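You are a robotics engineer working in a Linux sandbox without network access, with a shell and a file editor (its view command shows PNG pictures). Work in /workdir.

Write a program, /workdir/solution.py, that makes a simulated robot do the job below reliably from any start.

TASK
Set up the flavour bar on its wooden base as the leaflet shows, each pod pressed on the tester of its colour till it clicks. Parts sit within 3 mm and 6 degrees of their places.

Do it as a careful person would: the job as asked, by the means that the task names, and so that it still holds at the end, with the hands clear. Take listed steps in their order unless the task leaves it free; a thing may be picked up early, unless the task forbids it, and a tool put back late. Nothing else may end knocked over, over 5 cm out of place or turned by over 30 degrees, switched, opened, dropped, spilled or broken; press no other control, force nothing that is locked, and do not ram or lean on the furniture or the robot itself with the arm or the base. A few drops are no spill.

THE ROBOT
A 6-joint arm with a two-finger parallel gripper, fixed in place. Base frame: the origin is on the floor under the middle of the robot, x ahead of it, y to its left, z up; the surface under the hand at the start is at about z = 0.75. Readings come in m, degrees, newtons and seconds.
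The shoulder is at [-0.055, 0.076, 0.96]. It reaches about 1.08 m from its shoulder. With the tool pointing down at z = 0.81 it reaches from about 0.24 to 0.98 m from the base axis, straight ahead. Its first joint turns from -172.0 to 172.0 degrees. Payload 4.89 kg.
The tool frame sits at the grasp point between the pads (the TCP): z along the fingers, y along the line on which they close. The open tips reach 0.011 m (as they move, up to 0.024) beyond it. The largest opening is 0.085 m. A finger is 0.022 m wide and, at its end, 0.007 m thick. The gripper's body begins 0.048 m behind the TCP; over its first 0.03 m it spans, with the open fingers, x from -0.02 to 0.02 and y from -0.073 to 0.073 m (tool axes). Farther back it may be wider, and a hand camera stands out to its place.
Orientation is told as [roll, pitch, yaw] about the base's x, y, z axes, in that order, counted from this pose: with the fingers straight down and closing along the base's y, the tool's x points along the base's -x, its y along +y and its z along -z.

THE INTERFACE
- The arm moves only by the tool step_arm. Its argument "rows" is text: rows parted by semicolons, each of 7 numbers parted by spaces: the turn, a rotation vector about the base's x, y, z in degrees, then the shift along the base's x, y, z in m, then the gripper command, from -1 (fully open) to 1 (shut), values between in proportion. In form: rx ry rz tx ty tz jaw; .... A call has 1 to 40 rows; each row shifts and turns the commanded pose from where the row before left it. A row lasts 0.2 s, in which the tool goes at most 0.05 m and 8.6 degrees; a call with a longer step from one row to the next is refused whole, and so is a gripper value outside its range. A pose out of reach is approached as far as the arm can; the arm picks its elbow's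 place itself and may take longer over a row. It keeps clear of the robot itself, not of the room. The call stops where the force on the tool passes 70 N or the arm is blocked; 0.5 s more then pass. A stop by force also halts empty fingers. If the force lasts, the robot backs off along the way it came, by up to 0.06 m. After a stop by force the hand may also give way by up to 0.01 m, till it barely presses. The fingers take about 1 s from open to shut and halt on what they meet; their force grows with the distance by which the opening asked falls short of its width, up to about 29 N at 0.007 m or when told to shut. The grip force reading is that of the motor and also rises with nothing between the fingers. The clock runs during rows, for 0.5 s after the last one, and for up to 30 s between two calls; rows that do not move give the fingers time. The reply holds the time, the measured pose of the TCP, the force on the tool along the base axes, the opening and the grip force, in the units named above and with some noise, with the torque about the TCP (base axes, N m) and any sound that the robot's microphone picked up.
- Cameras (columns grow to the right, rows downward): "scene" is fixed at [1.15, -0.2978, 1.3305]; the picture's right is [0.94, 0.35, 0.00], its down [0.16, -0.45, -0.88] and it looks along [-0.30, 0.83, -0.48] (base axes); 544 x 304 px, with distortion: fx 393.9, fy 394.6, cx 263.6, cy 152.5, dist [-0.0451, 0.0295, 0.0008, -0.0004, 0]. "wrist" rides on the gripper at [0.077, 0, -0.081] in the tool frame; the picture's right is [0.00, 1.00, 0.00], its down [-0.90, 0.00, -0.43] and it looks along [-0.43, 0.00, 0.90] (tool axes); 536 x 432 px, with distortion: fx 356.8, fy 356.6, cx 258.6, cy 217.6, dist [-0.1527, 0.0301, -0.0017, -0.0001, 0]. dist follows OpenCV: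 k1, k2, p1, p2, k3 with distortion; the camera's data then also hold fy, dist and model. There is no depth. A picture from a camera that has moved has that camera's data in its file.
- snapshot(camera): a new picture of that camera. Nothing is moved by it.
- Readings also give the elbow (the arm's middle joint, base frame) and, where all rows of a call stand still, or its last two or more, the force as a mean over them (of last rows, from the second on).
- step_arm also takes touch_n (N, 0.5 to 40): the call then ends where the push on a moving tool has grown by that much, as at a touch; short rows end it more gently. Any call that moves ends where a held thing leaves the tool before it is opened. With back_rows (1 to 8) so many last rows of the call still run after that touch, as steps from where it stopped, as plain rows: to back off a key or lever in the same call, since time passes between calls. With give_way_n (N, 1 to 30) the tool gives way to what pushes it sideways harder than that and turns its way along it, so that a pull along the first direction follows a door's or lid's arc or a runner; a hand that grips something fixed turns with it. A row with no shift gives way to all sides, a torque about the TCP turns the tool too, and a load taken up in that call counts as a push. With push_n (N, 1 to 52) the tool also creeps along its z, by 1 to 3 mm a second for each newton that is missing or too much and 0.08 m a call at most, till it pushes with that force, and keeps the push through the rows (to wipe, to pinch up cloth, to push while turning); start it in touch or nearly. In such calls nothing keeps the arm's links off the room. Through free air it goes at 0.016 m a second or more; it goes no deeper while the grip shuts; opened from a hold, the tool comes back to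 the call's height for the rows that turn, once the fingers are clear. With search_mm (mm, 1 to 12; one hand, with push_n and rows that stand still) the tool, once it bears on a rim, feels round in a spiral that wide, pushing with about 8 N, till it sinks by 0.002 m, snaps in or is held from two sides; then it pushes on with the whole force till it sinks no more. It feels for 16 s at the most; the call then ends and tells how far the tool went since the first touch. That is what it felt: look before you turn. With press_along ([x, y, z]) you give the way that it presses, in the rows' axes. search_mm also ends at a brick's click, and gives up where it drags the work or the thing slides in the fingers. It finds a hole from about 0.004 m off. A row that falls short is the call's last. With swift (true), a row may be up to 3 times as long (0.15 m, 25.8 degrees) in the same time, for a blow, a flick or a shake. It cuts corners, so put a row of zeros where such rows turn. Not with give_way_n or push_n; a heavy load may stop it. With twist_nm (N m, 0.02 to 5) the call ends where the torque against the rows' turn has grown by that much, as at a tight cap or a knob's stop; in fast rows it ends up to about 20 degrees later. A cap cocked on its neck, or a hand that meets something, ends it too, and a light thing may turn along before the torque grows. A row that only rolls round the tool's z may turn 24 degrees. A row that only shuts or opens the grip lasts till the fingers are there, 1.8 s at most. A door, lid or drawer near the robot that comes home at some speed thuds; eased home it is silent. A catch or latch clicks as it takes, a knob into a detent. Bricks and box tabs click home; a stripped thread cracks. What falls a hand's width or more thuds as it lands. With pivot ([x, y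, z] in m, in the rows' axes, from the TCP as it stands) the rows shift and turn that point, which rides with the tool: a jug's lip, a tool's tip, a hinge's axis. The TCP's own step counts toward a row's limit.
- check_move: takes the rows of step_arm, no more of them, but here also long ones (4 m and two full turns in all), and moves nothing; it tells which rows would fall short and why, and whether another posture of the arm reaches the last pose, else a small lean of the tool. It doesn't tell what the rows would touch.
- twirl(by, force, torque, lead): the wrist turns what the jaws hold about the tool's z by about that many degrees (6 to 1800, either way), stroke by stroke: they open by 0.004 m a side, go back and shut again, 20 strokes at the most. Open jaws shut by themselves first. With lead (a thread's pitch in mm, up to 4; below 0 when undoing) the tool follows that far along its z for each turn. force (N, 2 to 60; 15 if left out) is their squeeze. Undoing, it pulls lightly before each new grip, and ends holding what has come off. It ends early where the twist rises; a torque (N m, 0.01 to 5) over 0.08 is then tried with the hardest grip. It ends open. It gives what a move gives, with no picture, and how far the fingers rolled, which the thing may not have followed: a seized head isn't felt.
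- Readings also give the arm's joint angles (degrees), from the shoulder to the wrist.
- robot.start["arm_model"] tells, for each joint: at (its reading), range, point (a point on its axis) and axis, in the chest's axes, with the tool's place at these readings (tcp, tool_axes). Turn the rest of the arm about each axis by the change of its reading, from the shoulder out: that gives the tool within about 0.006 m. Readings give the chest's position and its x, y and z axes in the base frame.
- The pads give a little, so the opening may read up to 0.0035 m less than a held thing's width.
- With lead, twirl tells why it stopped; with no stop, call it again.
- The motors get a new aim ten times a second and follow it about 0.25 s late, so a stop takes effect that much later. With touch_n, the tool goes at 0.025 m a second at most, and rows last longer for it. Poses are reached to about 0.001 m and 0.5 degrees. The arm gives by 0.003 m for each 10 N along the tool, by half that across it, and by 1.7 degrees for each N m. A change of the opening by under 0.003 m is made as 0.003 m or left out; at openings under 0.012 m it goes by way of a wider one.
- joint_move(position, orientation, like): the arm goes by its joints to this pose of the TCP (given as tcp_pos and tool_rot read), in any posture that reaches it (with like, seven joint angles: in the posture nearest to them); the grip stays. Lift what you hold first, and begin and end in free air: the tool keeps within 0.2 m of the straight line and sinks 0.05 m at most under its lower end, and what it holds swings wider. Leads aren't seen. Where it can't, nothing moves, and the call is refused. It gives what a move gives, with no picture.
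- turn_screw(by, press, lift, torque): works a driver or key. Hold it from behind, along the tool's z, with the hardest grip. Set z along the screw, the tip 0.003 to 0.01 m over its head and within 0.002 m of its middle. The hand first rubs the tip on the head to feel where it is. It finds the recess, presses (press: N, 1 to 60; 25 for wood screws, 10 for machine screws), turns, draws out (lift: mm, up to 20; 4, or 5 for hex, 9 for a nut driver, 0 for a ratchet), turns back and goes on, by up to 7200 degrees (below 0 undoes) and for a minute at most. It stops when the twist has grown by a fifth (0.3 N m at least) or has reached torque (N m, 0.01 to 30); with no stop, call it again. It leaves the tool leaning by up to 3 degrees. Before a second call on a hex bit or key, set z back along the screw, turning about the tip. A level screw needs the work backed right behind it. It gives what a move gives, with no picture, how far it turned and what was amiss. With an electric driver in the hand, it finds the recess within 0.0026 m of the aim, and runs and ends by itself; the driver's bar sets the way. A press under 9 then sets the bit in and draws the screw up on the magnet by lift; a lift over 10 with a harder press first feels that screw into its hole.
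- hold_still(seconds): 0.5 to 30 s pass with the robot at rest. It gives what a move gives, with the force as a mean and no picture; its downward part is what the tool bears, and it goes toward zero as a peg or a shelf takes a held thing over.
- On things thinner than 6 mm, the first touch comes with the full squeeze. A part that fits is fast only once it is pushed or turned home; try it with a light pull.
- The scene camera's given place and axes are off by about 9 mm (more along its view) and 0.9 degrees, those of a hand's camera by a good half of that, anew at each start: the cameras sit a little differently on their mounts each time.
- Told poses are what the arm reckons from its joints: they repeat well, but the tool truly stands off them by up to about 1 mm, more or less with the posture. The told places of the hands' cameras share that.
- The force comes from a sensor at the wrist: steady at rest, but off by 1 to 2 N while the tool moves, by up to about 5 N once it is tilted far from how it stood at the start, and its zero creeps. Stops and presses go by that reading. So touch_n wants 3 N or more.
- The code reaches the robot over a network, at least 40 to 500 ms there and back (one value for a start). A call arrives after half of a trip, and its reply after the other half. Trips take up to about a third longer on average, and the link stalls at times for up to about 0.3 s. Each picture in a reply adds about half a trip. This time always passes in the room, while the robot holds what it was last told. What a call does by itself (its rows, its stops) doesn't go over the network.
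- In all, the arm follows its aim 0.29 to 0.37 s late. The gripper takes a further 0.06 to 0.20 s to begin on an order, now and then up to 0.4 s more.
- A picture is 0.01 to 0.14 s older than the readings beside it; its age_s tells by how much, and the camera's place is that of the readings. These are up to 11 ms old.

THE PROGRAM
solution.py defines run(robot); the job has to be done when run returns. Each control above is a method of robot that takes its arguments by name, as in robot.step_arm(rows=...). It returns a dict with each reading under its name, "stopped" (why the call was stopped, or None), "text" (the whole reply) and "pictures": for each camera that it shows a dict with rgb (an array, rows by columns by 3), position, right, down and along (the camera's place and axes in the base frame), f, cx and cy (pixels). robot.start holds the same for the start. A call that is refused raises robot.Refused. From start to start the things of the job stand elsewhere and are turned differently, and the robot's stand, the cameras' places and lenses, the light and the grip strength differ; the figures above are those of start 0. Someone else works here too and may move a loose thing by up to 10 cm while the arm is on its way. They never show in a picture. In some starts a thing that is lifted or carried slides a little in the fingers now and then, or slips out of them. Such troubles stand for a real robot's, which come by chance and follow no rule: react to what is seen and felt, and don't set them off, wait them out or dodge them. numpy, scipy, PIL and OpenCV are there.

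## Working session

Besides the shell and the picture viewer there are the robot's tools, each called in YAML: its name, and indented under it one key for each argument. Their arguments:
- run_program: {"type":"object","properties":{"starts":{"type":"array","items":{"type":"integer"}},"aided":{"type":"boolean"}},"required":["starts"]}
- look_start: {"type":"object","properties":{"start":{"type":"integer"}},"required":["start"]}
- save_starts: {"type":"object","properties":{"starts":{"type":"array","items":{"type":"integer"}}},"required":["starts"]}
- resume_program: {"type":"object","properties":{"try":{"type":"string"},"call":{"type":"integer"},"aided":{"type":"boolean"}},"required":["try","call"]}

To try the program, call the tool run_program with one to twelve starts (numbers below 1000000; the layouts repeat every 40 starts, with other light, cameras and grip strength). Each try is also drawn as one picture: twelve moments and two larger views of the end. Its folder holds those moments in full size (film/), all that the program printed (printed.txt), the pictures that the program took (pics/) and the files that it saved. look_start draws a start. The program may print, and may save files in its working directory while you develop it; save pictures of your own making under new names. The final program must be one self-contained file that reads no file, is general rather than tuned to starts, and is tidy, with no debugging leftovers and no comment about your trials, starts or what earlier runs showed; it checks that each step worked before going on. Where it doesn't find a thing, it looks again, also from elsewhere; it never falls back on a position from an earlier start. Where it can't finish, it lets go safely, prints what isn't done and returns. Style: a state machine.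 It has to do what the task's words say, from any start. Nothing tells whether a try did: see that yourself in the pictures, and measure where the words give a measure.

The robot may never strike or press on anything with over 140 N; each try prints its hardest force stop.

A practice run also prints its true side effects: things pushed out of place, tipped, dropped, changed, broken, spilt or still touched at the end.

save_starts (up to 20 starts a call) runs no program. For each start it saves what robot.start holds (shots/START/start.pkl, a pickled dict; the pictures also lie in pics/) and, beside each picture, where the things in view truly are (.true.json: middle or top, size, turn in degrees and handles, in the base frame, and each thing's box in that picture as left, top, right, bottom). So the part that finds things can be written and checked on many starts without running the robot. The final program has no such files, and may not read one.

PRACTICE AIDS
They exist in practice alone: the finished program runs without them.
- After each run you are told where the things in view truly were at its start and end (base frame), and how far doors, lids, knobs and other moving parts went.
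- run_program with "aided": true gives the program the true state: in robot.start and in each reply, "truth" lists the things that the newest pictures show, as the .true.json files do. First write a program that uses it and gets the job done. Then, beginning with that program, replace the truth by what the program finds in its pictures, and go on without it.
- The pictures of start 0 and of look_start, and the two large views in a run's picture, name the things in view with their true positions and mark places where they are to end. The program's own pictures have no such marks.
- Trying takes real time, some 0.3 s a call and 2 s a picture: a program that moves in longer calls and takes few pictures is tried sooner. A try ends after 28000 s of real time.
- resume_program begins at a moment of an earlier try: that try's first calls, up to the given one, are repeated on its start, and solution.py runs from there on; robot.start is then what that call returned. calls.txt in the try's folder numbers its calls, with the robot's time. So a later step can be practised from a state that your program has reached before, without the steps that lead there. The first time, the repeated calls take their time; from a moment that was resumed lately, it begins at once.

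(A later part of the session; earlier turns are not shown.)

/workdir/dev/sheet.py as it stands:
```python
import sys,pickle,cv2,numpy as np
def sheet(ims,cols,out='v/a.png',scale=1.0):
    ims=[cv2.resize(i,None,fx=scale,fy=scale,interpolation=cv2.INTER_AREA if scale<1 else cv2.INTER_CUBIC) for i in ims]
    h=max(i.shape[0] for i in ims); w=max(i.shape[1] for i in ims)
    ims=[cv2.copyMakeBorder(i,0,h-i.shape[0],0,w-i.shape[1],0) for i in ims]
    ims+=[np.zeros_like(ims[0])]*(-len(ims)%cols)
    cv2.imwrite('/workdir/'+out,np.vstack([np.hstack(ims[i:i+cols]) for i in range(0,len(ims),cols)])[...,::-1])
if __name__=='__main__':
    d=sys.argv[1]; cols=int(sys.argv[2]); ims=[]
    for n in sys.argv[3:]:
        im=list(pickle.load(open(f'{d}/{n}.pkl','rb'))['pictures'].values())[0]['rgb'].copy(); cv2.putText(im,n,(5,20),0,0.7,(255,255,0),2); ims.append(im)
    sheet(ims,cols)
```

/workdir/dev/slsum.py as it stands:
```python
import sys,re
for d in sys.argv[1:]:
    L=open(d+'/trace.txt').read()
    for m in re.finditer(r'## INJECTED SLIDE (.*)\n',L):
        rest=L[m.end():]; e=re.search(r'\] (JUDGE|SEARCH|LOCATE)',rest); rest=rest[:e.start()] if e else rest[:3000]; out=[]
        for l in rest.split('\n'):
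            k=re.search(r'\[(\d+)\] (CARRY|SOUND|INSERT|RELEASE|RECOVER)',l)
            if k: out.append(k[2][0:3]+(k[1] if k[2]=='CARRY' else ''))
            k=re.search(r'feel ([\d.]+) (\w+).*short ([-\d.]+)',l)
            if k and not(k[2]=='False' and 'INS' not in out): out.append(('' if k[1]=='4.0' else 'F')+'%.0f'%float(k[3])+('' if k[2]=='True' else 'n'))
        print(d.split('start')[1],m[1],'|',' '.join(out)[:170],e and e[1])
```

```bash
cd /workdir && sed -n 294,313p src/p6_job.py; cat src/p5_arm.py src/p4_scene.py
```

```text
            self.shunned[part].append(before)
            self.last_seen.setdefault(part, centre)
            part.put(None)
            raise Trouble("it is not where it was seen")
        return self.choose_grasp

    # ---- states: taking a part

    def choose_grasp(self):
        part = self.part
        self.plan = self.planner.plan(part, self.homes(part) + self.rack_stops(part), self.barred[part])
        if self.plan is None and part.socket is not None:
            self.barred[part].clear()
            raise Trouble("there is no way to take it")
        return self.choose_stop if self.plan is None else self.approach

    def choose_stop(self):
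        """A loose part can't be stood up as it lies: plan to lay it better first."""
        part = self.part
        self.plan = self.planner.plan(part, self.other_stops(part, self.find_room()), self.barred[part])
# ------------------------------------------------------------------ moving


class Trouble(Exception):
    """A step did not go as planned."""


class Arm:
    """Sends rows to the robot and keeps count of the pose that it has been told."""

    def __init__(self, robot):
        self.robot, self.reply = robot, robot.start
        self.aim, self.jaw = self.pose, 1 - 2 * self.opening / MAX_OPENING
        self.heard = ""

    @property
    def pose(self):
        T = shift(np.array(self.reply["tcp_pos"], float))
        T[:3, :3] = Rotation.from_euler("xyz", self.reply["tool_rot"], degrees=True).as_matrix()
        return T @ DOWN_TOOL

    @property
    def opening(self):
        return max(0.0, self.reply["gripper_width"])

    def follow(self, poses, **options):
        """Go through the poses, one a row. True if the call ran to its end."""
        for first in range(0, len(poses), 40):
            rows = []
            for T in poses[first:first + 40]:
                rows.append(np.r_[untwist(T @ inv(self.aim))[3:], T[:3, 3] - self.aim[:3, 3], np.clip(self.jaw, -1, 1)])
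                self.aim = rigid(T)
            text = ";".join(" ".join(f"{v:.6f}" for v in row) for row in rows)
            self.reply = self.robot.step_arm(rows=text, **options)
            self.heard += " " + str(self.reply.get("heard", ""))
            if self.reply["stopped"] or any(key.startswith("out of reach") for key in self.reply):
                self.aim = self.pose
                return False
        return True

    def settle(self):
        """In free air the arm stands where it was told: correct the count by the reading."""
        error = untwist(inv(self.aim) @ self.pose)
        lost = np.linalg.norm(error[:3]) > 0.002 or np.linalg.norm(error[3:]) > 1
        self.aim = self.aim @ twist(error * (1.0 if lost else 0.3))

    def travel(self, legs):
        poses = [T for leg in legs for T in leg[1:] + leg[-1:]]
        if not self.follow(poses):
            raise Trouble(self.reply["stopped"] or "a pose was out of reach")
        if np.linalg.norm(self.reply["contact_force"]) > 10:
            raise Trouble("the hand has met something on its way")
        self.settle()

    def glide(self, goal, step=0.012):
        self.travel([line(self.aim, goal, step)])

    def feel(self, goal, force, step=0.003):
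        """Go straight on until the goal or a touch. True at a touch."""
        start = self.aim
        if self.follow(line(start, goal, step)[1:], touch_n=force):
            return False
        way = unit(goal[:3, 3] - start[:3, 3])
        if self.reply["stopped"] and "as much as was asked" in self.reply["stopped"]:
            self.aim = shift(way * (way @ (self.pose[:3, 3] - start[:3, 3]))) @ start
        return True

    def push(self, poses, force, direction):
        """Go through the poses while pressing along a direction."""
        self.follow(poses, push_n=force, press_along=[float(v) for v in direction])
        self.aim = self.pose

    def set_opening(self, opening):
        self.jaw = 1 - 2 * opening / MAX_OPENING
        self.follow([self.aim])

    def snapshot(self, lens):
        picture = self.robot.snapshot(camera="wrist")["pictures"]["wrist"]
        return View(picture, lens, self.pose, self.opening)


# ------------------------------------------------------------------ knowing where things are

SEEN = 0.45  # the share of a thing's edges that has to agree with the picture
SURE = 0.6  # the same, for a part to count as set
CLEAR = 0.7  # the same, for there to be no need to look any further
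REACH = 1.06

# How far a pose may be off, along and about its three axes.
GUESSED = (0.007, 0.007, 0.004, 1.0, 1.0, 2.5)
TRACKED = (0.002, 0.002, 0.001, 0.2, 0.2, 1.0)
SOCKETED = (0.0007, 0.0005, 0.0005, 1.0, 1.0, 1.0)
RELEASED = (0.001, 0.001, 0.004, 1.5, 1.5, 1.5)
LYING = (0.002, 0.002, 0.0015, 3.0, 3.0, 4.0)
RESTING = (0.004, 0.004, 0.0012, 1.2, 1.2, 6.0)
PROPPED = (0.006, 0.006, 0.006, 5.0, 5.0, 2.0)
STILL = (0.001, 0.001, 0.0007, 1.0, 1.0, 2.0)
GRIPPED = (0.0008, 0.0006, 0.0004, 0.3, 0.5, 0.3)
SLID = (0.0008, 0.0006, 0.002, 0.3, 3.0, 0.3)
SWUNG = (0.0008, 0.0006, 0.001, 0.3, 4.0, 0.3)
SLIPPING = (0.008, 0.0006, 0.008, 0.3, 14.0, 0.3)


class Scene:
    """The things of the job, and what the pictures tell about their poses."""

    def __init__(self):
        self.lens = Lens()
        self.lifted = UP  # the way down, in the tool's axes, as the held part was lifted
        self.hand, self.base = Thing("hand"), Thing("base")
        self.racks = [Thing("tester rack"), Thing("plate rack")]
        self.parts = [Thing(kind, flavour) for kind in ("plate", "tester", "pod") for flavour in FLAVOURS]
        self.parts += [Thing("post"), Thing("post"), Thing("header")]
        self.things = [self.hand, self.base] + self.racks + self.parts
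        for rack in self.racks:
            for socket in rack.sockets:
                if socket.kind != "pod":
                    stand_in = Thing(socket.kind)
                    stand_in.put(stand_in.seat(socket), rack, socket)
                    self.things.append(stand_in)

    def riders(self, holder):
        return [t for t in self.things if t.holder is holder]

    def refine(self, views, thing, spread, frame=None, least=SEEN):
        """Fit a thing's pose anew. False, with nothing changed, if the pictures don't show it there."""
        result = fit(views, thing, self.things, spread, frame)
        if result.score >= least:
            thing.pose = result.pose
        return result.score >= least

    def discover(self, view, holder, centre, radius):
        """Look for the base or a rack, in any place and turn, round a point."""
        before, options = holder.local, []
        holder.put(self.rest(holder))
        for likeliness, T in candidates(view, holder, self.things, holder.pose, centre, radius):
            holder.put(T)
            result = fit([view], holder, self.things, GUESSED)
            holder.put(result.pose)
            shown = colour_match(view, holder, self.things)
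            if result.score >= SEEN and result.count >= 25:
                options.append((result.score + shown + 0.5 * likeliness, shown, result.pose))
        _, shown, best = max(options, key=lambda option: option[0], default=(0.0, 0.0, None))
        holder.put(best if shown > 0.3 else before)
        return shown > 0.3

    def free_sockets(self, kind, holders):
        return [(holder, socket) for holder in holders if holder.known for socket in holder.sockets
                if socket.kind == kind and socket not in [t.socket for t in self.riders(holder)]]

    def seek(self, views, part, shunned=()):
        """Look for a part in the free sockets of its kind and anywhere else, but not at the shunned poses."""
        options, guesses = [], [(0.5, part.pose)] if part.known else []
        part.put(None)
        holders = [t for t in self.things if t.known and t.root is not self.hand]
        for holder, socket in self.free_sockets(part.kind, holders):
            part.put(part.seat(socket), holder, socket)
            if max(colour_match(view, part, self.things) for view in views) > 0.35:
                result = fit(views, part, self.things, RELEASED, self.foot(part))
                part.pose = result.pose
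                if result.score >= SURE:
                    options.append((self.evidence(views, part, result) + 0.8 * result.score, part.local, holder, socket))
        part.put(None)
        for merit, T in guesses + sightings(views, part, self.things):
            if merit > 0.42 and np.hypot(*T[:2, 3]) < REACH and not any(apart(T, S)[0] < 0.006 for S in shunned):
                part.put(T)
                result, evidence = self.measure(views, part, thorough=False)
                if result.score >= SEEN and evidence > 0.6:
                    options.append((evidence + merit, part.pose, None, None))
        part.put(*max(options, key=lambda option: option[0], default=(0.0, None))[1:])
        return part.known

    def evidence(self, views, part, result):
        """How much speaks for a fitted part: its edges, its colours and its marks, and that there is room for it."""
        marks = sum(right_way_up(view, part, self.things) for view in views)
        colours = np.mean([0.5 * colour_match(view, part, self.things) - (part.flavour is not None) * spill(view, part)
                           for view in views])
        others = stack([s for t in self.things if t.known and not t.rides_on(part) for s in t.solids()])
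        overlap = -min(part.lowest() - TABLE_Z, box_gaps(*stack(part.solids()), *others).min()) * (part.socket is None)
        return result.score + colours + np.clip(marks, -0.2, 0.2) - 0.3 * ramp(overlap, 0.002, 0.008)

    def rest(self, holder):
        """The pose of the base or a rack on the mat, unturned at the origin."""
        return shift(0, 0, TABLE_Z + MAT + holder.boxes[0].size[2])

    def confirm(self, view, holder, least=SEEN):
        """Fit the base or a rack anew where it was. The racks stand level on the mat."""
        if holder in self.racks:
            T = holder.pose
            holder.pose = shift(*T[:2, 3], 0) @ turn("z", heading(T[:, 0])) @ self.rest(holder)
        return self.refine([view], holder, TRACKED, least=least)

    def track(self, view, holder):
        """Find the base or a rack again, where it was or near there; one socket off, it would still fit fairly."""
        if self.confirm(view, holder, CLEAR):
            return True
        before = holder.pose
        if self.discover(view, holder, before[:2, 3], 0.13) and np.less(apart(before, holder.pose), (0.003, 1.5)).all():
            holder.pose = before
        return self.confirm(view, holder)

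    def take_stock(self, view, rack):
        """Tell by colour which part stands in which of the rack's sockets."""
        stand_ins = [t for t in self.riders(rack) if t not in self.parts]
        matches = []
        for socket in rack.sockets:
            others = [t for t in self.things if t.socket is not socket]
            for k, part in enumerate(self.parts):
                if part.kind == socket.kind and not part.known:
                    probe = Thing(part.kind, part.flavour)
                    probe.put(probe.seat(socket), rack, socket)
                    matches.append((colour_match(view, probe, others + [probe]), k, socket))
        for stand_in in stand_ins:
            self.things.remove(stand_in)
        for match, k, socket in sorted(matches, reverse=True):
            part = self.parts[k]
            if match > 0.25 and not part.known and socket not in [t.socket for t in self.riders(rack)]:
                part.put(part.seat(socket), rack, socket)

    def foot(self, part):
        return part.pose @ shift(0, 0, 0.006 - part.size[2] / 2)

    def refine_socketed(self, views, part, released=False):
        """Fit a part that stands in a socket, where it has a little play, or may stand proud if just released."""
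        part.local = part.seat(part.socket) @ turn("z", 180 * (part.local[0, 0] < 0))
        spread, least = (RELEASED, SURE) if released else (SOCKETED, SEEN)
        return self.refine(views, part, spread, self.foot(part), least)

    def guesses(self, part, T):
        """A pose of a loose part, and those near it in which it lies propped or flat, with spread and likeliness."""
        def level(normal, axis):
            normal = normal * np.sign(normal[2])
            upright = unit(UP - axis * axis[2])
            angle = np.degrees(np.arctan2(np.linalg.norm(np.cross(normal, upright)), normal @ upright))
            return turn(unit(np.cross(normal, upright)), angle) @ shift(-T[:3, 3]) @ T

        found, floor = [(T, LYING, 0.0)], TABLE_Z + MAT / 2
        for holder in [self.base] + self.racks:
            if holder.known and np.less(abs(apply(inv(holder.pose), T[:3, 3])), holder.size / 2 + UP).all():
                floor = holder.pose[2, 3]
        for k in np.nonzero(abs(T[2, :3]) > 0.5)[0]:
            R = level(T[:3, k], 0 * UP)
            if abs(floor - part.lowest(R) - T[2, 3]) < 0.015:
                found.append((shift(*T[:2, 3], floor - part.lowest(R)) @ R, RESTING, 0.1))
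            if k != 2 and part.kind in ("tester", "post"):
                found.append((shift(T[:3, 3]) @ level(T[:3, k], T[:3, 2]), PROPPED, 0.06))
        return found

    def best_fit(self, views, part, changes):
        """Fit a loose part from each of some changes of its pose. The best fit and its merit."""
        middle, results = shift(part.boxes[0].centre), []
        for T in [part.pose @ middle @ change @ inv(middle) for change in changes]:
            for part.pose, spread, likeliness in self.guesses(part, T):
                result = fit(views, part, self.things, spread, None if spread is PROPPED else shift(part.pose[:3, 3]))
                part.pose = result.pose
                likeliness += 0.05 * result.pose[2, 2] * (part.kind != "pod")
                results.append((result, self.evidence(views, part, result) + likeliness))
        result, merit = max(results, key=lambda r: r[1])
        part.pose = result.pose
        return result, merit

    def measure(self, views, part, thorough=True):
        """Fit a loose part, and tell apart its like sides and its two ends."""
        quarter = {"plate": "y", "pod": "x", "post": "z"}.get(part.kind)
        alike = [turn(quarter or "z", side) @ turn("y", end) for side in (0, 90)[:1 + bool(quarter)] for end in (0, 180)]
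        turns = [turn("z", a) for a in (0, -20, 20, -45, 45)] + [turn(k, a) for k in "xy" for a in (-12, 12)]
        slides = [shift(np.eye(3)[part.size.argmax()] * s * part.size.max()) for s in (-0.08, 0.08)]
        best = self.best_fit(views, part, alike)
        for _ in range(3 * thorough):
            self.best_fit(views, part, turns + slides)
            last, best = best, max(best, self.best_fit(views, part, alike), key=lambda r: r[1])
            part.pose = best[0].pose
            if best[1] < last[1] + 0.02:
                break
        return best

    def still_there(self, view, part, earlier):
        """Whether a new picture shows a loose part where the earlier ones did; its pose is fitted to them all."""
        frame = shift(part.pose[:3, 3])
        result = fit([view], part, self.things, STILL, frame)
        return (result.score >= SEEN - 0.08 or result.count < 12) and self.refine(earlier + [view], part, STILL, frame)

    def refine_held(self, view, part, suspect=False):
        """Fit the part in the fingers, where it may have slid down and swung. False if there is no telling."""
        def judged(spread, frame, doubt):
            result = fit([view], part, self.things, spread, frame)
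            doubt = max(doubt, 0.25 * (apart(before, result.pose)[1] > 10))
            return result.score - doubt - 0.3 * part.thin * end_doubt(view, part, result.pose), result

        before = part.pose
        options = [judged(GRIPPED, view.tool, 0.0)]
        ways = [np.degrees(np.arctan2(down[0], down[2])) for down in (self.lifted, -view.tool[2])]
        slides = (0.002,) if part.kind == "header" else (0.002, 0.008, 0.014, 0.02)  # the header slides along the view
        for way, slide in itertools.product(ways[:1 + (np.ptp(ways) > 10)], slides):
            frame = view.tool @ PADS @ turn("y", way)
            part.pose = shift(frame[:3, 2] * slide) @ before
            options.append(judged(SLID, frame, (0.04 if suspect else 0.1) + 3 * slide))
        part.pose = before
        options.append(judged(SLIPPING, view.tool, 0.35 if part.thin else 0.2))
        best = max(options, key=lambda option: option[0])[1]
        if best.score >= SEEN:
            part.pose = best.pose
        return best.score >= 0.27 or options[0][1].count < 12
```

```bash
cd /workdir && cat src/p1_model.py; cat dev/slide.py dev/t.sh; cat dev/tail.py
```

```text
"""Set up the flavour bar: plates, testers, pods, posts and header, in the leaflet's order.

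The hand camera is first calibrated on the holes of the wooden base. Every thing is then
kept as a few boxes whose pose is fitted to the pictures; grasps and paths are planned
against these boxes. A state machine (Job) takes each part from look to check.
Lengths are in metres and angles in degrees; a pose is a 4 x 4 matrix.
"""
import itertools
from collections import Counter, namedtuple

import cv2
import numpy as np
from scipy.optimize import least_squares
from scipy.spatial.transform import Rotation

# ------------------------------------------------------------------ poses

UP = np.array([0.0, 0.0, 1.0])
DOWN_TOOL = np.diag([-1.0, 1.0, -1.0, 1.0])


def shift(x, y=None, z=None):
    T = np.eye(4)
    T[:3, 3] = x if y is None else (x, y, z)
    return T


def twist(v):
    """The pose made of a shift v[:3] and a rotation vector v[3:]."""
    T = shift(v[:3])
    T[:3, :3] = cv2.Rodrigues(np.radians(np.asarray(v[3:], float)))[0]
    return T


def untwist(T):
    return np.r_[T[:3, 3], Rotation.from_matrix(T[:3, :3]).as_rotvec(degrees=True)]


def turn(axis, angle):
    axis = np.eye(3)["xyz".index(axis)] if isinstance(axis, str) else np.asarray(axis)
    return twist(np.r_[0, 0, 0, axis * angle])


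def inv(T):
    U = np.eye(4)
    U[:3, :3] = T[:3, :3].T
    U[:3, 3] = -U[:3, :3] @ T[:3, 3]
    return U


def rigid(T):
    """The pose without the rounding errors that pile up in its axes."""
    U = T.copy()
    u, _, vt = np.linalg.svd(T[:3, :3])
    U[:3, :3] = u @ vt
    return U


def apply(T, points):
    return np.asarray(points) @ T[:3, :3].T + T[:3, 3]


def unit(v):
    return v / np.maximum(np.linalg.norm(v, axis=-1, keepdims=True), 1e-12)


def apart(A, B):
    """The distance and the angle between two poses."""
    v = untwist(inv(A) @ B)
    return np.linalg.norm(v[:3]), np.linalg.norm(v[3:])


def heading(direction):
    return np.degrees(np.arctan2(direction[1], direction[0]))


def tilt_of(direction):
    """The angle between a direction and straight up."""
    return np.degrees(np.arccos(np.clip(direction[2], -1, 1)))


# ------------------------------------------------------------------ the kit

TABLE_Z = 0.75
MAT = 0.003
HOLDERS = ("base", "tester rack", "plate rack")
FLAVOURS = ("tobacco", "menthol", "vanilla", "cherry")  # the leaflet's order, from the left

Box = namedtuple("Box", "centre size look radius")
Socket = namedtuple("Socket", "kind x y z depth mouth")  # z is the height of its mouth


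def box(centre, size, look, radius=0.0):
    return Box(np.array(centre) / 1000, np.array(size) / 1000, look, radius / 1000)


def sockets(kind, xs, y, depth, mouth, z=0):
    return [Socket(kind, x / 1000, y / 1000, z / 1000, depth / 1000, (mouth[0] / 1000, mouth[1] / 1000))
            for x in xs]


# The kit's sizes, in millimetres.
BASE_ROW, RACK_ROW = (-78, -26, 26, 78), (-69, -23, 23, 69)
SHAPES = {
    "base": [box((0, 0, -12), (230, 110, 24), "wood")],
    "tester rack": [box((0, -1.9, -9), (189.5, 129.6, 18), "grey")],
    "plate rack": [box((0, 4.5, -9), (189.6, 152, 18), "grey")],
    "plate": [box((0, 0, 0), (39.8, 3.7, 44), "flavour", 0.3)],
    "tester": [box((0, 0, 0), (23.8, 12.9, 78), "flavour", 2.8)],
    "pod": [box((0, 0, -1.75), (23.8, 12.8, 16.5), "flavour", 1.6),
            box((0, 0, 12), (19.8, 8.9, 11), "black", 2.8),
            box((0, 0, -13.5), (18, 7.6, 8), "black", 0.3)],
    "post": [box((0, 0, 0), (17.9, 14, 155), "metal", 0.5)],
    "header": [box((0, 0, 0), (170, 3.8, 60), "white", 0.3)],
}
SOCKETS = {
    "base": sockets("plate", BASE_ROW, -40, 12, (41.2, 5))
    + sockets("tester", BASE_ROW, -2, 17, (25.2, 14.2))
    + sockets("post", (-88, 88), 38.2, 19, (19.2, 15.2))
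    + sockets("header", (0,), 38.2, 40, (171, 5), z=136),
    "tester rack": sockets("tester", RACK_ROW, 30, 14, (25.8, 14.8))
    + sockets("pod", RACK_ROW, -37, 8, (19.6, 9.6)),
    "plate rack": sockets("plate", RACK_ROW, -51.5, 13, (41.7, 5.2))
    + sockets("post", (-45, 45), -0.3, 14, (19.9, 15.9))
    + sockets("header", (0,), 58.7, 13, (171.7, 5.2)),
    "tester": sockets("pod", (0,), 0, 8, (19, 9.3), z=39),
}


class Thing:
    """A part or a holder. Its pose is kept relative to what carries it."""

    def __init__(self, kind, flavour=None):
        self.kind, self.flavour = kind, flavour
        self.name = f"{flavour} {kind}" if flavour else kind
        self.boxes = [b._replace(look=flavour or b.look) if b.look == "flavour" else b
                      for b in SHAPES.get(kind, [])]
        self.sockets = SOCKETS.get(kind, [])
        self.size = 2 * np.max([abs(b.centre) + b.size / 2 for b in self.boxes] + [np.zeros(3)], 0)
        self.thin = 0 < self.size[1] < 0.005
        self.holder = self.socket = self.local = None

    @property
    def known(self):
        return self.local is not None and (self.holder is None or self.holder.known)

    @property
    def pose(self):
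        return self.local if self.holder is None else self.holder.pose @ self.local

    @pose.setter
    def pose(self, T):
        self.local = rigid(T if self.holder is None else inv(self.holder.pose) @ T)

    def put(self, local, holder=None, socket=None):
        self.local, self.holder, self.socket = None if local is None else rigid(local), holder, socket

    def seat(self, socket):
        """The pose, in the holder's frame, of this part when it is home in a socket."""
        return shift(socket.x, socket.y, socket.z - socket.depth + self.size[2] / 2)

    @property
    def root(self):
        return self if self.holder is None else self.holder.root

    def rides_on(self, other):
        return self is other or (self.holder is not None and self.holder.rides_on(other))

    def solids(self, T=None):
        T = self.pose if T is None else T
        return [(T @ shift(b.centre), b.size / 2) for b in self.boxes]

    def lowest(self, T=None):
        """The height of its lowest corner."""
        return min(P[2, 3] - abs(P[2, :3]) @ half for P, half in self.solids(T))


# ------------------------------------------------------------------ the robot's body

MAX_OPENING = 0.085
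PADS = shift(0, 0, 0.016)  # the point round which a held part swings
CAMERA_AT = np.array([0.077, 0.0, -0.081])
CAMERA_ALONG = unit(np.array([-0.43, 0.0, 0.903]))


def tip_reach(opening):
    """How far the fingertips stand beyond the TCP; they swing forward as they shut."""
    return np.sqrt(0.05715 ** 2 - (opening / 2 - 0.0055) ** 2) - 0.0325


def hand_solids(opening):
    """The hand as boxes in the tool frame: eight for the fingers, then the body."""
    w, e = opening / 2, tip_reach(opening)
    spans = []
    for x, y0, y1, z0, z1 in ((0.011, w, w + 0.008, e - 0.016, e),
                              (0.011, w, w + 0.013, e - 0.038, e - 0.016),
                              (0.0195, w, w + 0.028, e - 0.05, e - 0.038),
                              (0.0195, min(w, 0.012), w + 0.035, e - 0.066, e - 0.05)):
        spans += [(-x, x, y0, y1, z0, z1), (-x, x, -y1, -y0, z0, z1)]
    half_span = 0.062 + 0.012 * opening / MAX_OPENING
    spans += [(-0.02, 0.02, -half_span, half_span, -0.095, -0.042),
              (-0.039, 0.039, -0.039, 0.039, -0.15, -0.062),
              (0.03, 0.108, -0.028, 0.028, -0.125, -0.06)]
    spans = np.array(spans).reshape(-1, 3, 2)
    return [(shift(s.mean(1)), (s[:, 1] - s[:, 0]) / 2) for s in spans]


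def stack(solids):
    if not solids:
        return np.zeros((0, 4, 4)), np.zeros((0, 3))
    return np.array([s[0] for s in solids]), np.array([s[1] for s in solids])


def box_gaps(A, a_half, B, b_half, far=0.04):
    """For each box of one set, the least gap to any box of another (by separating axes)."""
    least = np.full(len(A), far)
    extent_a = np.einsum("nij,nj->ni", abs(A[:, :3, :3]), a_half)
    extent_b = np.einsum("nij,nj->ni", abs(B[:, :3, :3]), b_half)
    rough = abs(A[:, None, :3, 3] - B[None, :, :3, 3]) - extent_a[:, None] - extent_b[None]
    i, j = np.nonzero(rough.max(-1) < far)
    Ra, Rb = A[i, :3, :3].transpose(0, 2, 1), B[j, :3, :3].transpose(0, 2, 1)
    crossed = np.cross(Ra[:, :, None], Rb[:, None]).reshape(-1, 9, 3)
    axes = unit(np.concatenate([Ra, Rb, crossed], 1))
    gaps = (abs(axes @ (A[i, :3, 3] - B[j, :3, 3])[..., None])
            - abs(axes @ A[i, :3, :3]) @ a_half[i][..., None]
            - abs(axes @ B[j, :3, :3]) @ b_half[j][..., None])
    np.minimum.at(least, i, gaps[..., 0].max(1))
    return least


class Kinematics:
    """The arm's posture for tool poses, from the link lengths in the robot's own model."""

    def __init__(self, start):
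        model, chest = start["arm_model"], np.array(start["chest position"])
        points, axes = np.array(model["point"]) + chest, np.array(model["axis"])
        tcp = np.array(model["tcp"]) + chest

        def across(v, axis):
            return np.linalg.norm(np.cross(v, axis))

        self.shoulder = points[0]
        self.upper = across(points[3] - points[1], axes[1])
        self.fore = across(points[4] - points[3], axes[1])
        self.tool = abs((tcp - points[5]) @ axes[6])
        wrist = tcp - self.tool * axes[6]
        self.side = (wrist - self.shoulder) @ axes[1]
        self.link = across(wrist - points[4], axes[1])
        self.roll_limit = model["range"][6][1] - 4

    def posture(self, tools):
        """For each pose: the reach to spare, the last joint's angle and points along the arm."""
        z = tools[:, :3, 2]
        wrist = tools[:, :3, 3] - self.tool * z
        w = wrist - self.shoulder
        radius = np.maximum(np.hypot(w[:, 0], w[:, 1]), self.side + 1e-3)
        q = np.arctan2(w[:, 1], w[:, 0]) - np.arcsin(self.side / radius)
        left = np.stack([-np.sin(q), np.cos(q), 0 * q], -1)
        across = np.cross(z, left)
        link = unit(across)
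        knuckle = wrist - self.link * link
        forearm_end = knuckle - self.side * left
        span = forearm_end - self.shoulder
        d = np.linalg.norm(span, axis=1)
        sideways = (z * left).sum(1)  # the wrist folds onto itself one way, and loses a freedom the other
        spare = np.min([self.upper + self.fore - d, d - 0.25, 0.2 * (0.83 + sideways), 0.2 * (0.96 - sideways)], 0)
        x = -tools[:, :3, 0]
        roll = np.degrees(np.arctan2(-(np.cross(x, link) * z).sum(1), (x * link).sum(1)))
        along = (d ** 2 + self.upper ** 2 - self.fore ** 2) / (2 * d)
        rise = np.sqrt(np.maximum(self.upper ** 2 - along ** 2, 0))
        elbow = self.shoulder + unit(span) * along[:, None] + np.cross(unit(span), left) * rise[:, None]
        chain = [wrist + 0.08 * z, wrist + 0.04 * z, wrist, knuckle + 0.05 * link, knuckle,
                 knuckle - 0.045 * link, knuckle - 0.07 * left, forearm_end, forearm_end - 0.03 * left]
        chain += [forearm_end + (elbow - forearm_end) * k for k in np.arange(0.15, 1, 0.14)]
        radii = np.array([0.045] * 2 + [0.055] * 7 + [0.045] * 7)
        return spare, roll, np.stack(chain, 1), radii

    def spare(self, tools):
        """The least reach to spare along a run of poses; below zero it can't be followed."""
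        spare, roll, _, _ = self.posture(np.asarray(tools))
        if abs(roll).max() > self.roll_limit or abs(np.diff(roll)).max(initial=0) > 90:
            return -1.0
        return spare.min()




# ---- practice only: the belief of how a part is held is moved by a slide, to try the answer to it
_rng=np.random.default_rng(); _SL=set()
def _slide(j,out):
    p=j.part
    if j.held and p not in _SL and _rng.random()<(1 if p.thin else 0.25):
        _SL.add(p); d,a=_rng.uniform(2,19)/1e3*(0.5 if p.kind=='pod' else 1),_rng.choice([-4,4])
        print('     ## INJECTED SLIDE',p.name,round(d*1e3),a)
        j.gripped=p.local=shift(-d*j.scene.lifted*(1,0,1))@PADS@turn('y',-a)@inv(PADS)@p.local
_wrap(Job,'grasp',None,_slide)
t () 
{ 
    awk -v a=$2 -v b=$3 '{if(match($0,/^  \[[0-9]+\]/)){c=substr($0,4,RLENGTH-4)+0} if(c>=a&&c<=b)print}' runs/$1/trace.txt | grep -v "fit base\|rack  " | cut -c1-${4:-150}
}


# ---- development wrapper
import pickle as _pickle, traceback as _tb, sys as _sys, time as _time
np.set_printoptions(suppress=True,precision=1,linewidth=200)
_K=np.array([1e3,1e3,1e3,1,1,1])
import builtins as _b
_LOG=[None]; _REPLAY=[False]
def print(*a,file=None):
    t=' '.join(map(str,a))
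    if isinstance(_sys.exc_info()[1],ValueError): t+=_tb.format_exc()[-900:]
    if _LOG[0]: _LOG[0].write(t+'\n'); _LOG[0].flush()
    if not _LOG[0] or not t.startswith('  '): _b.print(t)
class _Rec:
    def __init__(s,r): s.r=r; s.start=r.start; s.Refused=r.Refused; s.log=[('start',{},r.start)]
    def __getattr__(s,n):
        def f(**kw):
            try: out=getattr(s.r,n)(**kw)
            except s.Refused as e: s.log.append((n,kw,{'refused':str(e)})); raise
            s.log.append((n,kw,out))
            if out.get('heard') or (out.get('stopped') and 'as much as' not in out['stopped']): print('     !![%d] heard=%s stopped=%s'%(len(s.log)-1,out.get('heard'),out.get('stopped')))
            for k in out:
                if k.startswith('out of reach'): print('     !![%d] %s %s'%(len(s.log)-1,k,out[k]))
            return out
        return f
_R=[None]; _QUIET=[0]
_fit=fit
def fit(views,thing,things,spread,frame=None):
    r=_fit(views,thing,things,spread,frame); F=thing.pose if frame is None else frame
    if not _QUIET[0]: print('       fit %-14s %.2f n%d'%(thing.name,r.score,r.count),untwist(inv(F)@r.pose@inv(thing.pose)@F)*_K)
    return r
def _wrap(cls,name,before=None,after=None):
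    f=getattr(cls,name)
    def g(s,*a,**k):
        if before: before(s,*a)
        out=f(s,*a,**k)
        if after: after(s,out,*a)
        return out
    g.__name__=name; setattr(cls,name,g)
_STATES='survey calibrate take_stock locate search inspect choose_grasp choose_stop nudge approach grasp carry aim sound lay insert release check judge press recover set_down review retire'.split()
for _n in _STATES:
    if hasattr(Job,_n): _wrap(Job,_n,lambda s,n=_n:print('  [%d] %s %s'%(len(_R[0].log),n.upper(),s.part.name if s.part else '')))
_ST=[]
def _snap(j,name):
    T=j.scene.things
    _ST.append(dict(call=len(_R[0].log),state=name,part=T.index(j.part) if j.part else None,aim=j.arm.aim.copy(),reply={k:v for k,v in j.arm.reply.items() if k not in('truth','pictures')},mount=j.scene.lens.mount.copy(),white=j.scene.lens.white,
        things=[(t.kind,t.flavour,t.local,None if t.holder is None else T.index(t.holder),None if t.socket is None else t.holder.sockets.index(t.socket)) for t in T]))
for _n in _STATES: _wrap(Job,_n,lambda s,n=_n:_snap(s,n))
def _ms(s,o,v,p,*a):
    _q(-1)
    if not _QUIET[0]: print('       measure %s %d views %.2f/%.2f'%(p.name,len(v),o[0].score,o[1]),p.pose[:3,3]*1e3,'up',p.pose[2,:3]*10)
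_wrap(Scene,'measure',lambda s,*a:_q(1),_ms)
def _q(d): _QUIET[0]+=d
_wrap(Scene,'discover',lambda s,*a:_q(1),lambda s,o,v,t,*a:(_q(-1),print('       discover',t.name,o,t.pose[:3,3]*1e3 if o else '')))
_wrap(Scene,'seek',lambda s,*a:_q(1),lambda s,o,v,t,*a:(_q(-1),print('       seek',t.name,o,*((t.pose[:3,3]*1e3,'up',t.pose[2,:3]*10,t.holder and t.holder.name) if o else ()))))
_wrap(Scene,'take_stock',None,lambda s,o,v,r:print('       stock',[(t.name,round(t.socket.x*1e3)) for t in s.riders(r)]))
_wrap(Job,'calibrate',None,lambda s,o:print('       mount',s.scene.lens.mount*_K,'base',s.scene.base.pose[:3,3]*1e3))
def _plan(s,o):
    p=s.plan
    if p: print('       plan cost %.1f w%.0f open%.0f tilt %.0f/%.0f lean %s at'%(p.cost,p.grasp.width*1e3,p.opening*1e3,tilt_of(-(s.part.pose@p.grasp.local)[:3,2]),tilt_of(-(p.goal.pose@p.grasp.local)[:3,2]),max(p.grasp.lean,key=abs)),p.grasp.local[:3,3]*1e3,'goal',p.goal.holder and p.goal.holder.name,'flip' if p.goal.socket and p.goal.local[0,0]<0 else '')
_wrap(Job,'approach',lambda s:_plan(s,0))
_J=[None]
def _feel(s,o,goal,force,*a):
    j=_J[0]; x=''
    if j.held and j.goal is not None:
        home,axis=j.way_in(); x='short %.1f of %.1f'%(1e3*axis@(s.pose[:3,3]-home[:3,3]),j.goal.depth*1e3)
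    print('       feel',force,o,'left %.1f'%(1e3*apart(s.pose,goal)[0]),x,'F',s.reply['contact_force'])
_wrap(Arm,'feel',None,_feel)
_wrap(Arm,'push',None,lambda s,o,p,f,d:print('       push',f,'moved',(s.pose[:3,3]-p[0][:3,3])*1e3,'F',s.reply['contact_force']))
_wrap(Arm,'set_opening',None,lambda s,o,w:print('       grip %.1f'%(s.opening*1e3)) if w==0 else None)
def run(robot):
    if not _REPLAY[0]: _LOG[0]=open('trace.txt','w')
    r=_R[0]=_Rec(robot); t0=_time.process_time()
    try: _J[0]=Job(r); _J[0].run()
    except Exception: print(_tb.format_exc()); print('CRASH')
    finally:
        print('calls',len(r.log),'pics',sum(n=='snapshot' for n,_,_ in r.log),'cpu %.0f'%(_time.process_time()-t0),'clock',_J[0].arm.reply['clock'])
        if not _REPLAY[0]: _pickle.dump(r.log,open('rec.pkl','wb')); _pickle.dump(_ST,open('states.pkl','wb'))
```

```bash
cd /workdir && export OMP_NUM_THREADS=1; python3 dev/slsum.py runs/020_* | cut -c1-170
```

```text
16 tobacco plate 4 -4 | CAR26 SOU 12 INS 1 REL JUDGE
16 menthol plate 2 4 | CAR49 INS 11 12 12 12 -0 REL JUDGE
16 vanilla plate 2 -4 | CAR80 SOU 11 INS 1 REL JUDGE
16 cherry plate 9 -4 | CAR103 SOU 12 INS 1 REL JUDGE
16 vanilla pod 2 4 | CAR202 INS 1 REL JUDGE
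16 cherry pod 7 4 | CAR346 INS 2 REL JUDGE
16 header 16 -4 | CAR411 REC SEARCH
21 tobacco plate 15 -4 | CAR26 SOU 20 INS 11 11 11 11 13 11 11 11 13 13 13 REC CAR69 23n SOU 1n INS -2 REL LOCATE
21 menthol plate 11 4 | CAR104 SOU 6 INS 9 9 9 13 9 1 REL JUDGE
21 vanilla plate 13 -4 | CAR142 INS 24 SOU 28 INS 8 9 8 F8 F8 REC CAR167 23n SOU 11 INS 12 1 REL JUDGE
21 cherry plate 4 4 | CAR195 INS 13 10 13 16 SOU 16 INS 10 1 REL JUDGE
3 tobacco plate 18 -4 | CAR26 SOU 14 INS 1 REL JUDGE
3 menthol plate 15 -4 | CAR49 SOU 18 INS 9 10 10 13 13 10 1 REL LOCATE
3 vanilla plate 12 4 | CAR92 SOU 14 INS 1 REL JUDGE
3 cherry plate 10 4 | CAR115 SOU 21 INS 19 19 19 18 19 19 19 12 F12 F12 REC CAR152 23n SOU 18 INS 7 F7 F6 REL LOCATE
3 cherry tester 10 4 | CAR279 INS 19 19 2 REL JUDGE
3 vanilla pod 3 4 | CAR304 INS 1 REL JUDGE
3 header 15 -4 | CAR506 56 SOU 40 INS 39 38 37 37 37 37 35 F-3n REL LOCATE
52 tobacco plate 11 -4 | CAR26 INS 22 SOU 24 INS 10 10 10 13 10 13 1 REL JUDGE
52 menthol plate 18 -4 | CAR70 SOU 14 INS 1 REL JUDGE
52 vanilla plate 9 -4 | CAR93 SOU 13 INS 1 REL JUDGE
52 cherry plate 17 4 | CAR116 SOU 14 INS 11 11 1 REL JUDGE
52 tobacco tester 12 4 | CAR145 INS -0 REL JUDGE
52 menthol pod 9 -4 | CAR317 -1 REL REC SEARCH
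52 header 14 -4 | CAR489 SOU INS 12 F12 F12 REL JUDGE
54 tobacco plate 15 -4 | CAR26 SOU 6 INS 13 1 REL JUDGE
54 menthol plate 12 -4 | CAR52 SOU 7 INS 13 2 REL JUDGE
54 vanilla plate 4 4 | CAR78 SOU 6 INS 10 0 REL JUDGE
54 cherry plate 8 4 | CAR104 SOU 12 INS 1 REL JUDGE
54 tobacco tester 12 -4 | CAR127 INS -1 REL JUDGE
54 menthol tester 7 -4 | CAR146 INS 1 REL JUDGE
54 vanilla tester 6 4 | CAR165 REC SEARCH
54 menthol pod 3 4 | CAR224 INS 2 REL JUDGE
54 post 18 4 | CAR405 INS 2 REL JUDGE
54 header 5 -4 | CAR443 INS 39 38 37 37 36 F-3n REL LOCATE
8 tobacco plate 8 4 | CAR26 SOU 15 INS 13 13 12 14 14 13 2 REL JUDGE
8 menthol plate 5 -4 | CAR67 SOU 12 INS 1 REL JUDGE
8 vanilla plate 16 4 | CAR90 SOU 16 INS 1 REL JUDGE
8 cherry plate 14 4 | CAR113 SOU 13 INS 1 REL JUDGE
8 tobacco tester 8 4 | CAR136 INS 1 REL JUDGE
8 vanilla pod 2 4 | CAR280 1 REL CAR300 INS 2 REL JUDGE
8 cherry pod 8 4 | CAR350 INS 2 REL JUDGE
8 post 8 4 | CAR378 INS 1 REL JUDGE
8 post 7 4 | CAR397 INS 1 REL LOCATE
8 header 16 4 | CAR433 INS 44 SOU 44 INS 40 39 38 34 F-6n REL JUDGE
```

```bash
cd /workdir && . dev/t.sh; grep -n "header" runs/020_start8/trace.txt | head -5; t 020_start8 395 470 | head -120
```

```text
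16:       stock [('tobacco plate', 23), ('menthol plate', -69), ('vanilla plate', 69), ('cherry plate', -23), ('post', 45), ('post', -45), ('header', 0)]
687:  [424] LOCATE header
689:       fit header         0.98 n49 [ 0.   0.1 -0.  -0.  -0.  -0. ]
690:  [426] CHOOSE_GRASP header
692:  [426] APPROACH header
  [397] CARRY post
       fit post           0.41 n56 [ 0.1  0.1 -0.  -0.1  0.   0. ]
       fit post           0.99 n58 [ 0.5 -0.1  3.4  0.1  4.3  0. ]
       fit post           0.99 n58 [-0.2 -0.1 -2.4  0.1  4.4  0. ]
       fit post           0.82 n60 [-0.1 -0.2 -2.9  0.1  3.3  0. ]
       fit post           0.77 n62 [-0.3 -0.2 -5.3  0.1  2.7 -0. ]
       fit post           0.99 n58 [ 0.4 -0.1  5.3  0.1  4.3 -0. ]
  [399] AIM post
       feel 4.0 False left 0.6 short 24.6 of 14.0 F [0.8, 0.8, 0.7]
       fit post           1.00 n58 [ 0.3  0.4  0.2 -0.1 -0.5  0. ]
       fit post           1.00 n58 [ 0.   0.4 -1.7 -0.1 -0.5  0. ]
       fit post           1.00 n58 [-0.5  0.4 -7.2 -0.1 -0.3  0. ]
       fit post           0.78 n62 [-0.3  0.3 -3.7 -0.1 -1.9  0. ]
       fit post           0.68 n56 [ 0.1  0.3 -0.  -0.  -0.1  0. ]
       fit post           1.00 n58 [ 1.   0.4 -0.4 -0.1 -0.8  0. ]
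  [402] INSERT post
       feel 4.0 True left 6.6 short 0.6 of 14.0 F [0.8, 1.1, 1.7]
  [404] RELEASE post
  [406] LOCATE post
       fit post           0.95 n32 [-0. -0.  0. -0.  0. -0.]
  [408] CHOOSE_GRASP post
       plan cost 0.3 w18 open30 tilt 10/10 lean 0.0 at [ 0.  -2.2 71.7] goal base 
  [408] APPROACH post
       fit post           0.96 n70 [-0.  0.  0. -0.  0. -0.]
  [411] GRASP post
       feel 5.0 False left 0.5  F [1.1, 0.8, 1.0]
       grip 18.0
  [415] CARRY post
       fit post           0.77 n53 [-0.7  0.  -0.2 -0.1  0.1  0. ]
       fit post           0.76 n53 [-0.3  0.  -2.5 -0.1  0.4  0. ]
       fit post           0.56 n54 [-0.2  0.  -2.5 -0.1  0.2  0. ]
       fit post           0.50 n55 [-0.4  0.1 -4.4 -0.   0.6  0. ]
       fit post           0.44 n55 [ 0.   0.  -0.1 -0.1  0.2  0. ]
       fit post           0.77 n53 [-0.3  0.  -0.5 -0.1  0.2  0. ]
  [417] AIM post
       fit post           0.77 n53 [-0.1  0.1 -0.1 -0.   0.   0. ]
       fit post           0.76 n53 [-0.1  0.1 -2.  -0.   0.2  0. ]
       fit post           0.55 n54 [-0.1  0.1 -1.9 -0.1  0.4  0. ]
       fit post           0.52 n55 [-0.3  0.1 -3.9 -0.   0.7  0. ]
       fit post           0.44 n52 [ 0.1  0.1 -0.  -0.   0.4  0. ]
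       fit post           0.77 n53 [ 0.7  0.1 -0.8 -0.  -0.3  0. ]
  [419] INSERT post
       feel 4.0 True left 6.1 short 0.1 of 19.0 F [0.8, 1.0, 1.6]
  [421] RELEASE post
  [423] CHECK post
       fit post           0.72 n67 [0.2 0.  0.2 0.  0.2 0.1]
  [424] JUDGE post
  [424] LOCATE header
       fit header         0.98 n49 [ 0.   0.1 -0.  -0.  -0.  -0. ]
  [426] CHOOSE_GRASP header
       plan cost 2.8 w4 open16 tilt 25/25 lean 4.0 at [-39.2   0.   34.2] goal base 
  [426] APPROACH header
       fit header         1.00 n62 [-0.1  0.3 -0.   0.3 -0.  -0. ]
  [429] GRASP header
       feel 5.0 False left 0.6  F [1.9, 1.4, 1.5]
       grip 4.1
     ## INJECTED SLIDE header 16 4
  [433] CARRY header
       fit header         0.76 n24 [-0.  -0.1  0.  -0.  -0.  -0. ]
       fit header         0.67 n38 [-0.  -0.   0.1 -0.  -0.1  0. ]
       fit header         0.95 n44 [-0.9  0.1  1.5 -0.1 -5.   0.1]
  [435] AIM header
       feel 4.0 False left 0.4 short 51.1 of 40.0 F [2.2, 1.6, 1.4]
       fit header         0.60 n35 [ 0.   0.2 -0.  -0.   0.   0.1]
       fit header         0.61 n38 [ 0.   0.2 -0.1  0.   0.2  0.1]
       fit header         0.73 n24 [ 0.2  0.2 -0.4 -0.   1.8  0. ]
       fit post           0.00 n0 [ 0.  0.  0. -0.  0. -0.]
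       fit post           0.75 n89 [0.  0.1 0.  0.  0.2 0.1]
  [438] INSERT header
       feel 4.0 True left 50.2 short 44.2 of 40.0 F [2.8, 1.9, 1.0]
  [441] SOUND header
       feel 4.0 True left 14.1 short 44.1 of 40.0 F [2.6, 1.8, 1.4]
       fit header         0.43 n38 [-0.  -0.   0.  -0.   0.2  0. ]
  [445] INSERT header
       feel 4.0 True left 45.7 short 39.7 of 40.0 F [2.4, 2.3, 1.3]
       feel 4.0 True left 44.6 short 38.6 of 40.0 F [1.5, 2.2, 1.5]
       feel 4.0 True left 44.4 short 38.4 of 40.0 F [2.4, 1.5, 0.8]
       feel 4.0 True left 40.5 short 34.5 of 40.0 F [2.9, 1.8, 1.2]
       feel 8.0 False left 0.4 short -6.1 of 40.0 F [1.6, 2.5, 1.7]
  [457] RELEASE header
  [459] CHECK header
       fit header         0.73 n66 [-0.8 -0.6  3.  -0.4 -0.3 -0.7]
  [460] JUDGE header
  [460] PRESS header
       grip 0.0
       feel 4.0 False left 1.0  F [-0.1, 0.3, 0.7]
header: the fingertips missed it
  [463] RECOVER header
  [464] LOCATE header
       fit header         0.02 n23 [ 0.1  0.1 -0.  -0.1  0.2 -0.2]
       fit header         0.24 n68 [ 0.2  0.4  3.6 -0.2 -0.1  0.3]
       fit header         0.27 n65 [-0.   0.3  2.4 -0.2 -0.2  0.2]
header: it is not in its socket
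  [470] RECOVER header
```

```bash
cd /workdir && export OMP_NUM_THREADS=1; cat dev/pics.py dev/fz.py; python3 dev/pics.py runs/020_start8 3 1.0 434 437 443 459 465 467; python3 dev/fz.py runs/020_start8 436 460
```

```text
"""pics.py RUNDIR cols scale call.. : the snapshots at or after these calls"""
import sys,pickle,cv2,numpy as np
sys.path.insert(0,'/workdir/dev')
from sheet import sheet
log=pickle.load(open(sys.argv[1]+'/rec.pkl','rb')); ims=[]; z=float(sys.argv[3])
for c in map(int,sys.argv[4:]):
    i=next(i for i in range(c,len(log)) if log[i][0]=='snapshot'); im=cv2.resize(log[i][2]['pictures']['wrist']['rgb'],None,fx=z,fy=z,interpolation=cv2.INTER_AREA); im=(255*(im/255.)**0.75).astype(np.uint8)
    cv2.putText(im,str(i),(3,16),0,0.55,(255,0,0),2); ims.append(im)
sheet(ims,int(sys.argv[2]))
"""fz.py RUNDIR a b: readings of the calls a..b"""
import sys,pickle
log=pickle.load(open(sys.argv[1]+'/rec.pkl','rb'))
for i in range(int(sys.argv[2]),int(sys.argv[3])+1):
    n,kw,r=log[i]
    if n=='snapshot': print(i,'snap'); continue
    print(i,kw.get('rows','').count(';')+1,{k:v for k,v in kw.items() if k!='rows'} or '',r.get('tcp_pos'),r.get('tool_rot'),r.get('contact_force'),r.get('ft_torque'),r.get('gripper_width'),(r.get('stopped') or '')[:40])
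436 6 {'touch_n': 4.0} [0.7081, 0.613, 0.9737] [-0.1, 29.3, 143.6] [2.2, 1.6, 1.4] [-0.07, 0.38, -0.13] 0.0041 
437 snap
438 2  [0.7077, 0.612, 0.9703] [-0.1, 29.3, 144.1] [2.4, 1.8, 1.3] [-0.11, 0.4, -0.19] 0.0041 
439 18 {'touch_n': 4.0} [0.7081, 0.6121, 0.967] [-0.2, 29.6, 144.0] [2.8, 1.9, 1.0] [-0.1, 0.45, -0.2] 0.0041 stopped in row 4: the force on the tool 
440 2  [0.7076, 0.6124, 0.9726] [-0.2, 29.1, 144.0] [2.1, 2.1, 0.8] [-0.14, 0.35, -0.18] 0.0041 
441 2  [0.705, 0.609, 0.9736] [-0.2, 29.1, 144.0] [2.0, 2.0, 1.1] [-0.14, 0.36, -0.19] 0.0041 
442 7 {'touch_n': 4.0} [0.7049, 0.609, 0.9669] [-0.2, 29.5, 144.0] [2.6, 1.8, 1.4] [-0.09, 0.42, -0.17] 0.0041 stopped in row 5: the force on the tool 
443 snap
444 2  [0.7048, 0.6091, 0.9762] [-0.1, 29.0, 144.0] [2.3, 2.1, 0.9] [-0.16, 0.36, -0.18] 0.0041 
445 2  [0.7072, 0.6126, 0.9736] [-0.1, 29.0, 144.0] [2.2, 1.0, 1.1] [-0.03, 0.38, -0.11] 0.0041 
446 18 {'touch_n': 4.0} [0.708, 0.6132, 0.9653] [-0.2, 29.4, 143.9] [2.4, 2.3, 1.3] [-0.15, 0.4, -0.21] 0.0041 stopped in row 6: the force on the tool 
447 2  [0.7083, 0.6134, 0.9703] [-0.2, 29.5, 143.9] [1.9, 1.9, 1.1] [-0.13, 0.33, -0.15] 0.0041 
448 2  [0.7064, 0.6142, 0.9703] [-0.2, 28.9, 143.4] [2.2, 1.4, 1.2] [-0.07, 0.39, -0.14] 0.0041 
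449 17 {'touch_n': 4.0} [0.7069, 0.6139, 0.9642] [-0.2, 29.3, 143.4] [1.5, 2.2, 1.5] [-0.15, 0.29, -0.15] 0.0041 stopped in row 5: the force on the tool 
450 2  [0.7068, 0.6143, 0.9694] [-0.2, 29.4, 143.4] [2.7, 1.9, 1.1] [-0.12, 0.44, -0.19] 0.0041 
451 2  [0.7086, 0.6117, 0.9693] [-0.2, 28.8, 143.9] [2.5, 2.3, 1.0] [-0.2, 0.42, -0.19] 0.0041 
452 17 {'touch_n': 4.0} [0.7092, 0.6116, 0.964] [-0.3, 29.1, 143.8] [2.4, 1.5, 0.8] [-0.08, 0.39, -0.17] 0.0041 stopped in row 5: the force on the tool 
453 2  [0.7088, 0.6116, 0.969] [-0.2, 29.2, 143.9] [2.4, 2.1, 0.8] [-0.13, 0.39, -0.18] 0.0041 
454 2  [0.7067, 0.612, 0.9689] [-0.3, 29.2, 143.8] [2.5, 1.6, 1.2] [-0.07, 0.43, -0.17] 0.0041 
455 17 {'touch_n': 4.0} [0.7072, 0.6118, 0.9601] [-0.3, 29.6, 143.8] [2.9, 1.8, 1.2] [-0.09, 0.48, -0.17] 0.0041 stopped in row 6: the force on the tool 
456 14 {'touch_n': 8.0} [0.707, 0.6123, 0.9195] [0.3, 29.2, 144.1] [1.6, 2.5, 1.7] [-0.12, 0.42, -0.15] 0.0041 
457 1  [0.707, 0.6122, 0.9196] [0.3, 29.2, 144.1] [2.2, 1.9, 1.8] [-0.12, 0.42, -0.16] 0.0161 
458 9  [0.7069, 0.6122, 0.9778] [0.3, 29.2, 144.1] [2.1, 1.9, 1.1] [-0.14, 0.35, -0.16] 0.0161 
459 snap
460 1  [0.7069, 0.6122, 0.9778] [0.3, 29.2, 144.1] [2.0, 2.1, 1.3] [-0.16, 0.36, -0.17] 0.0 
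```

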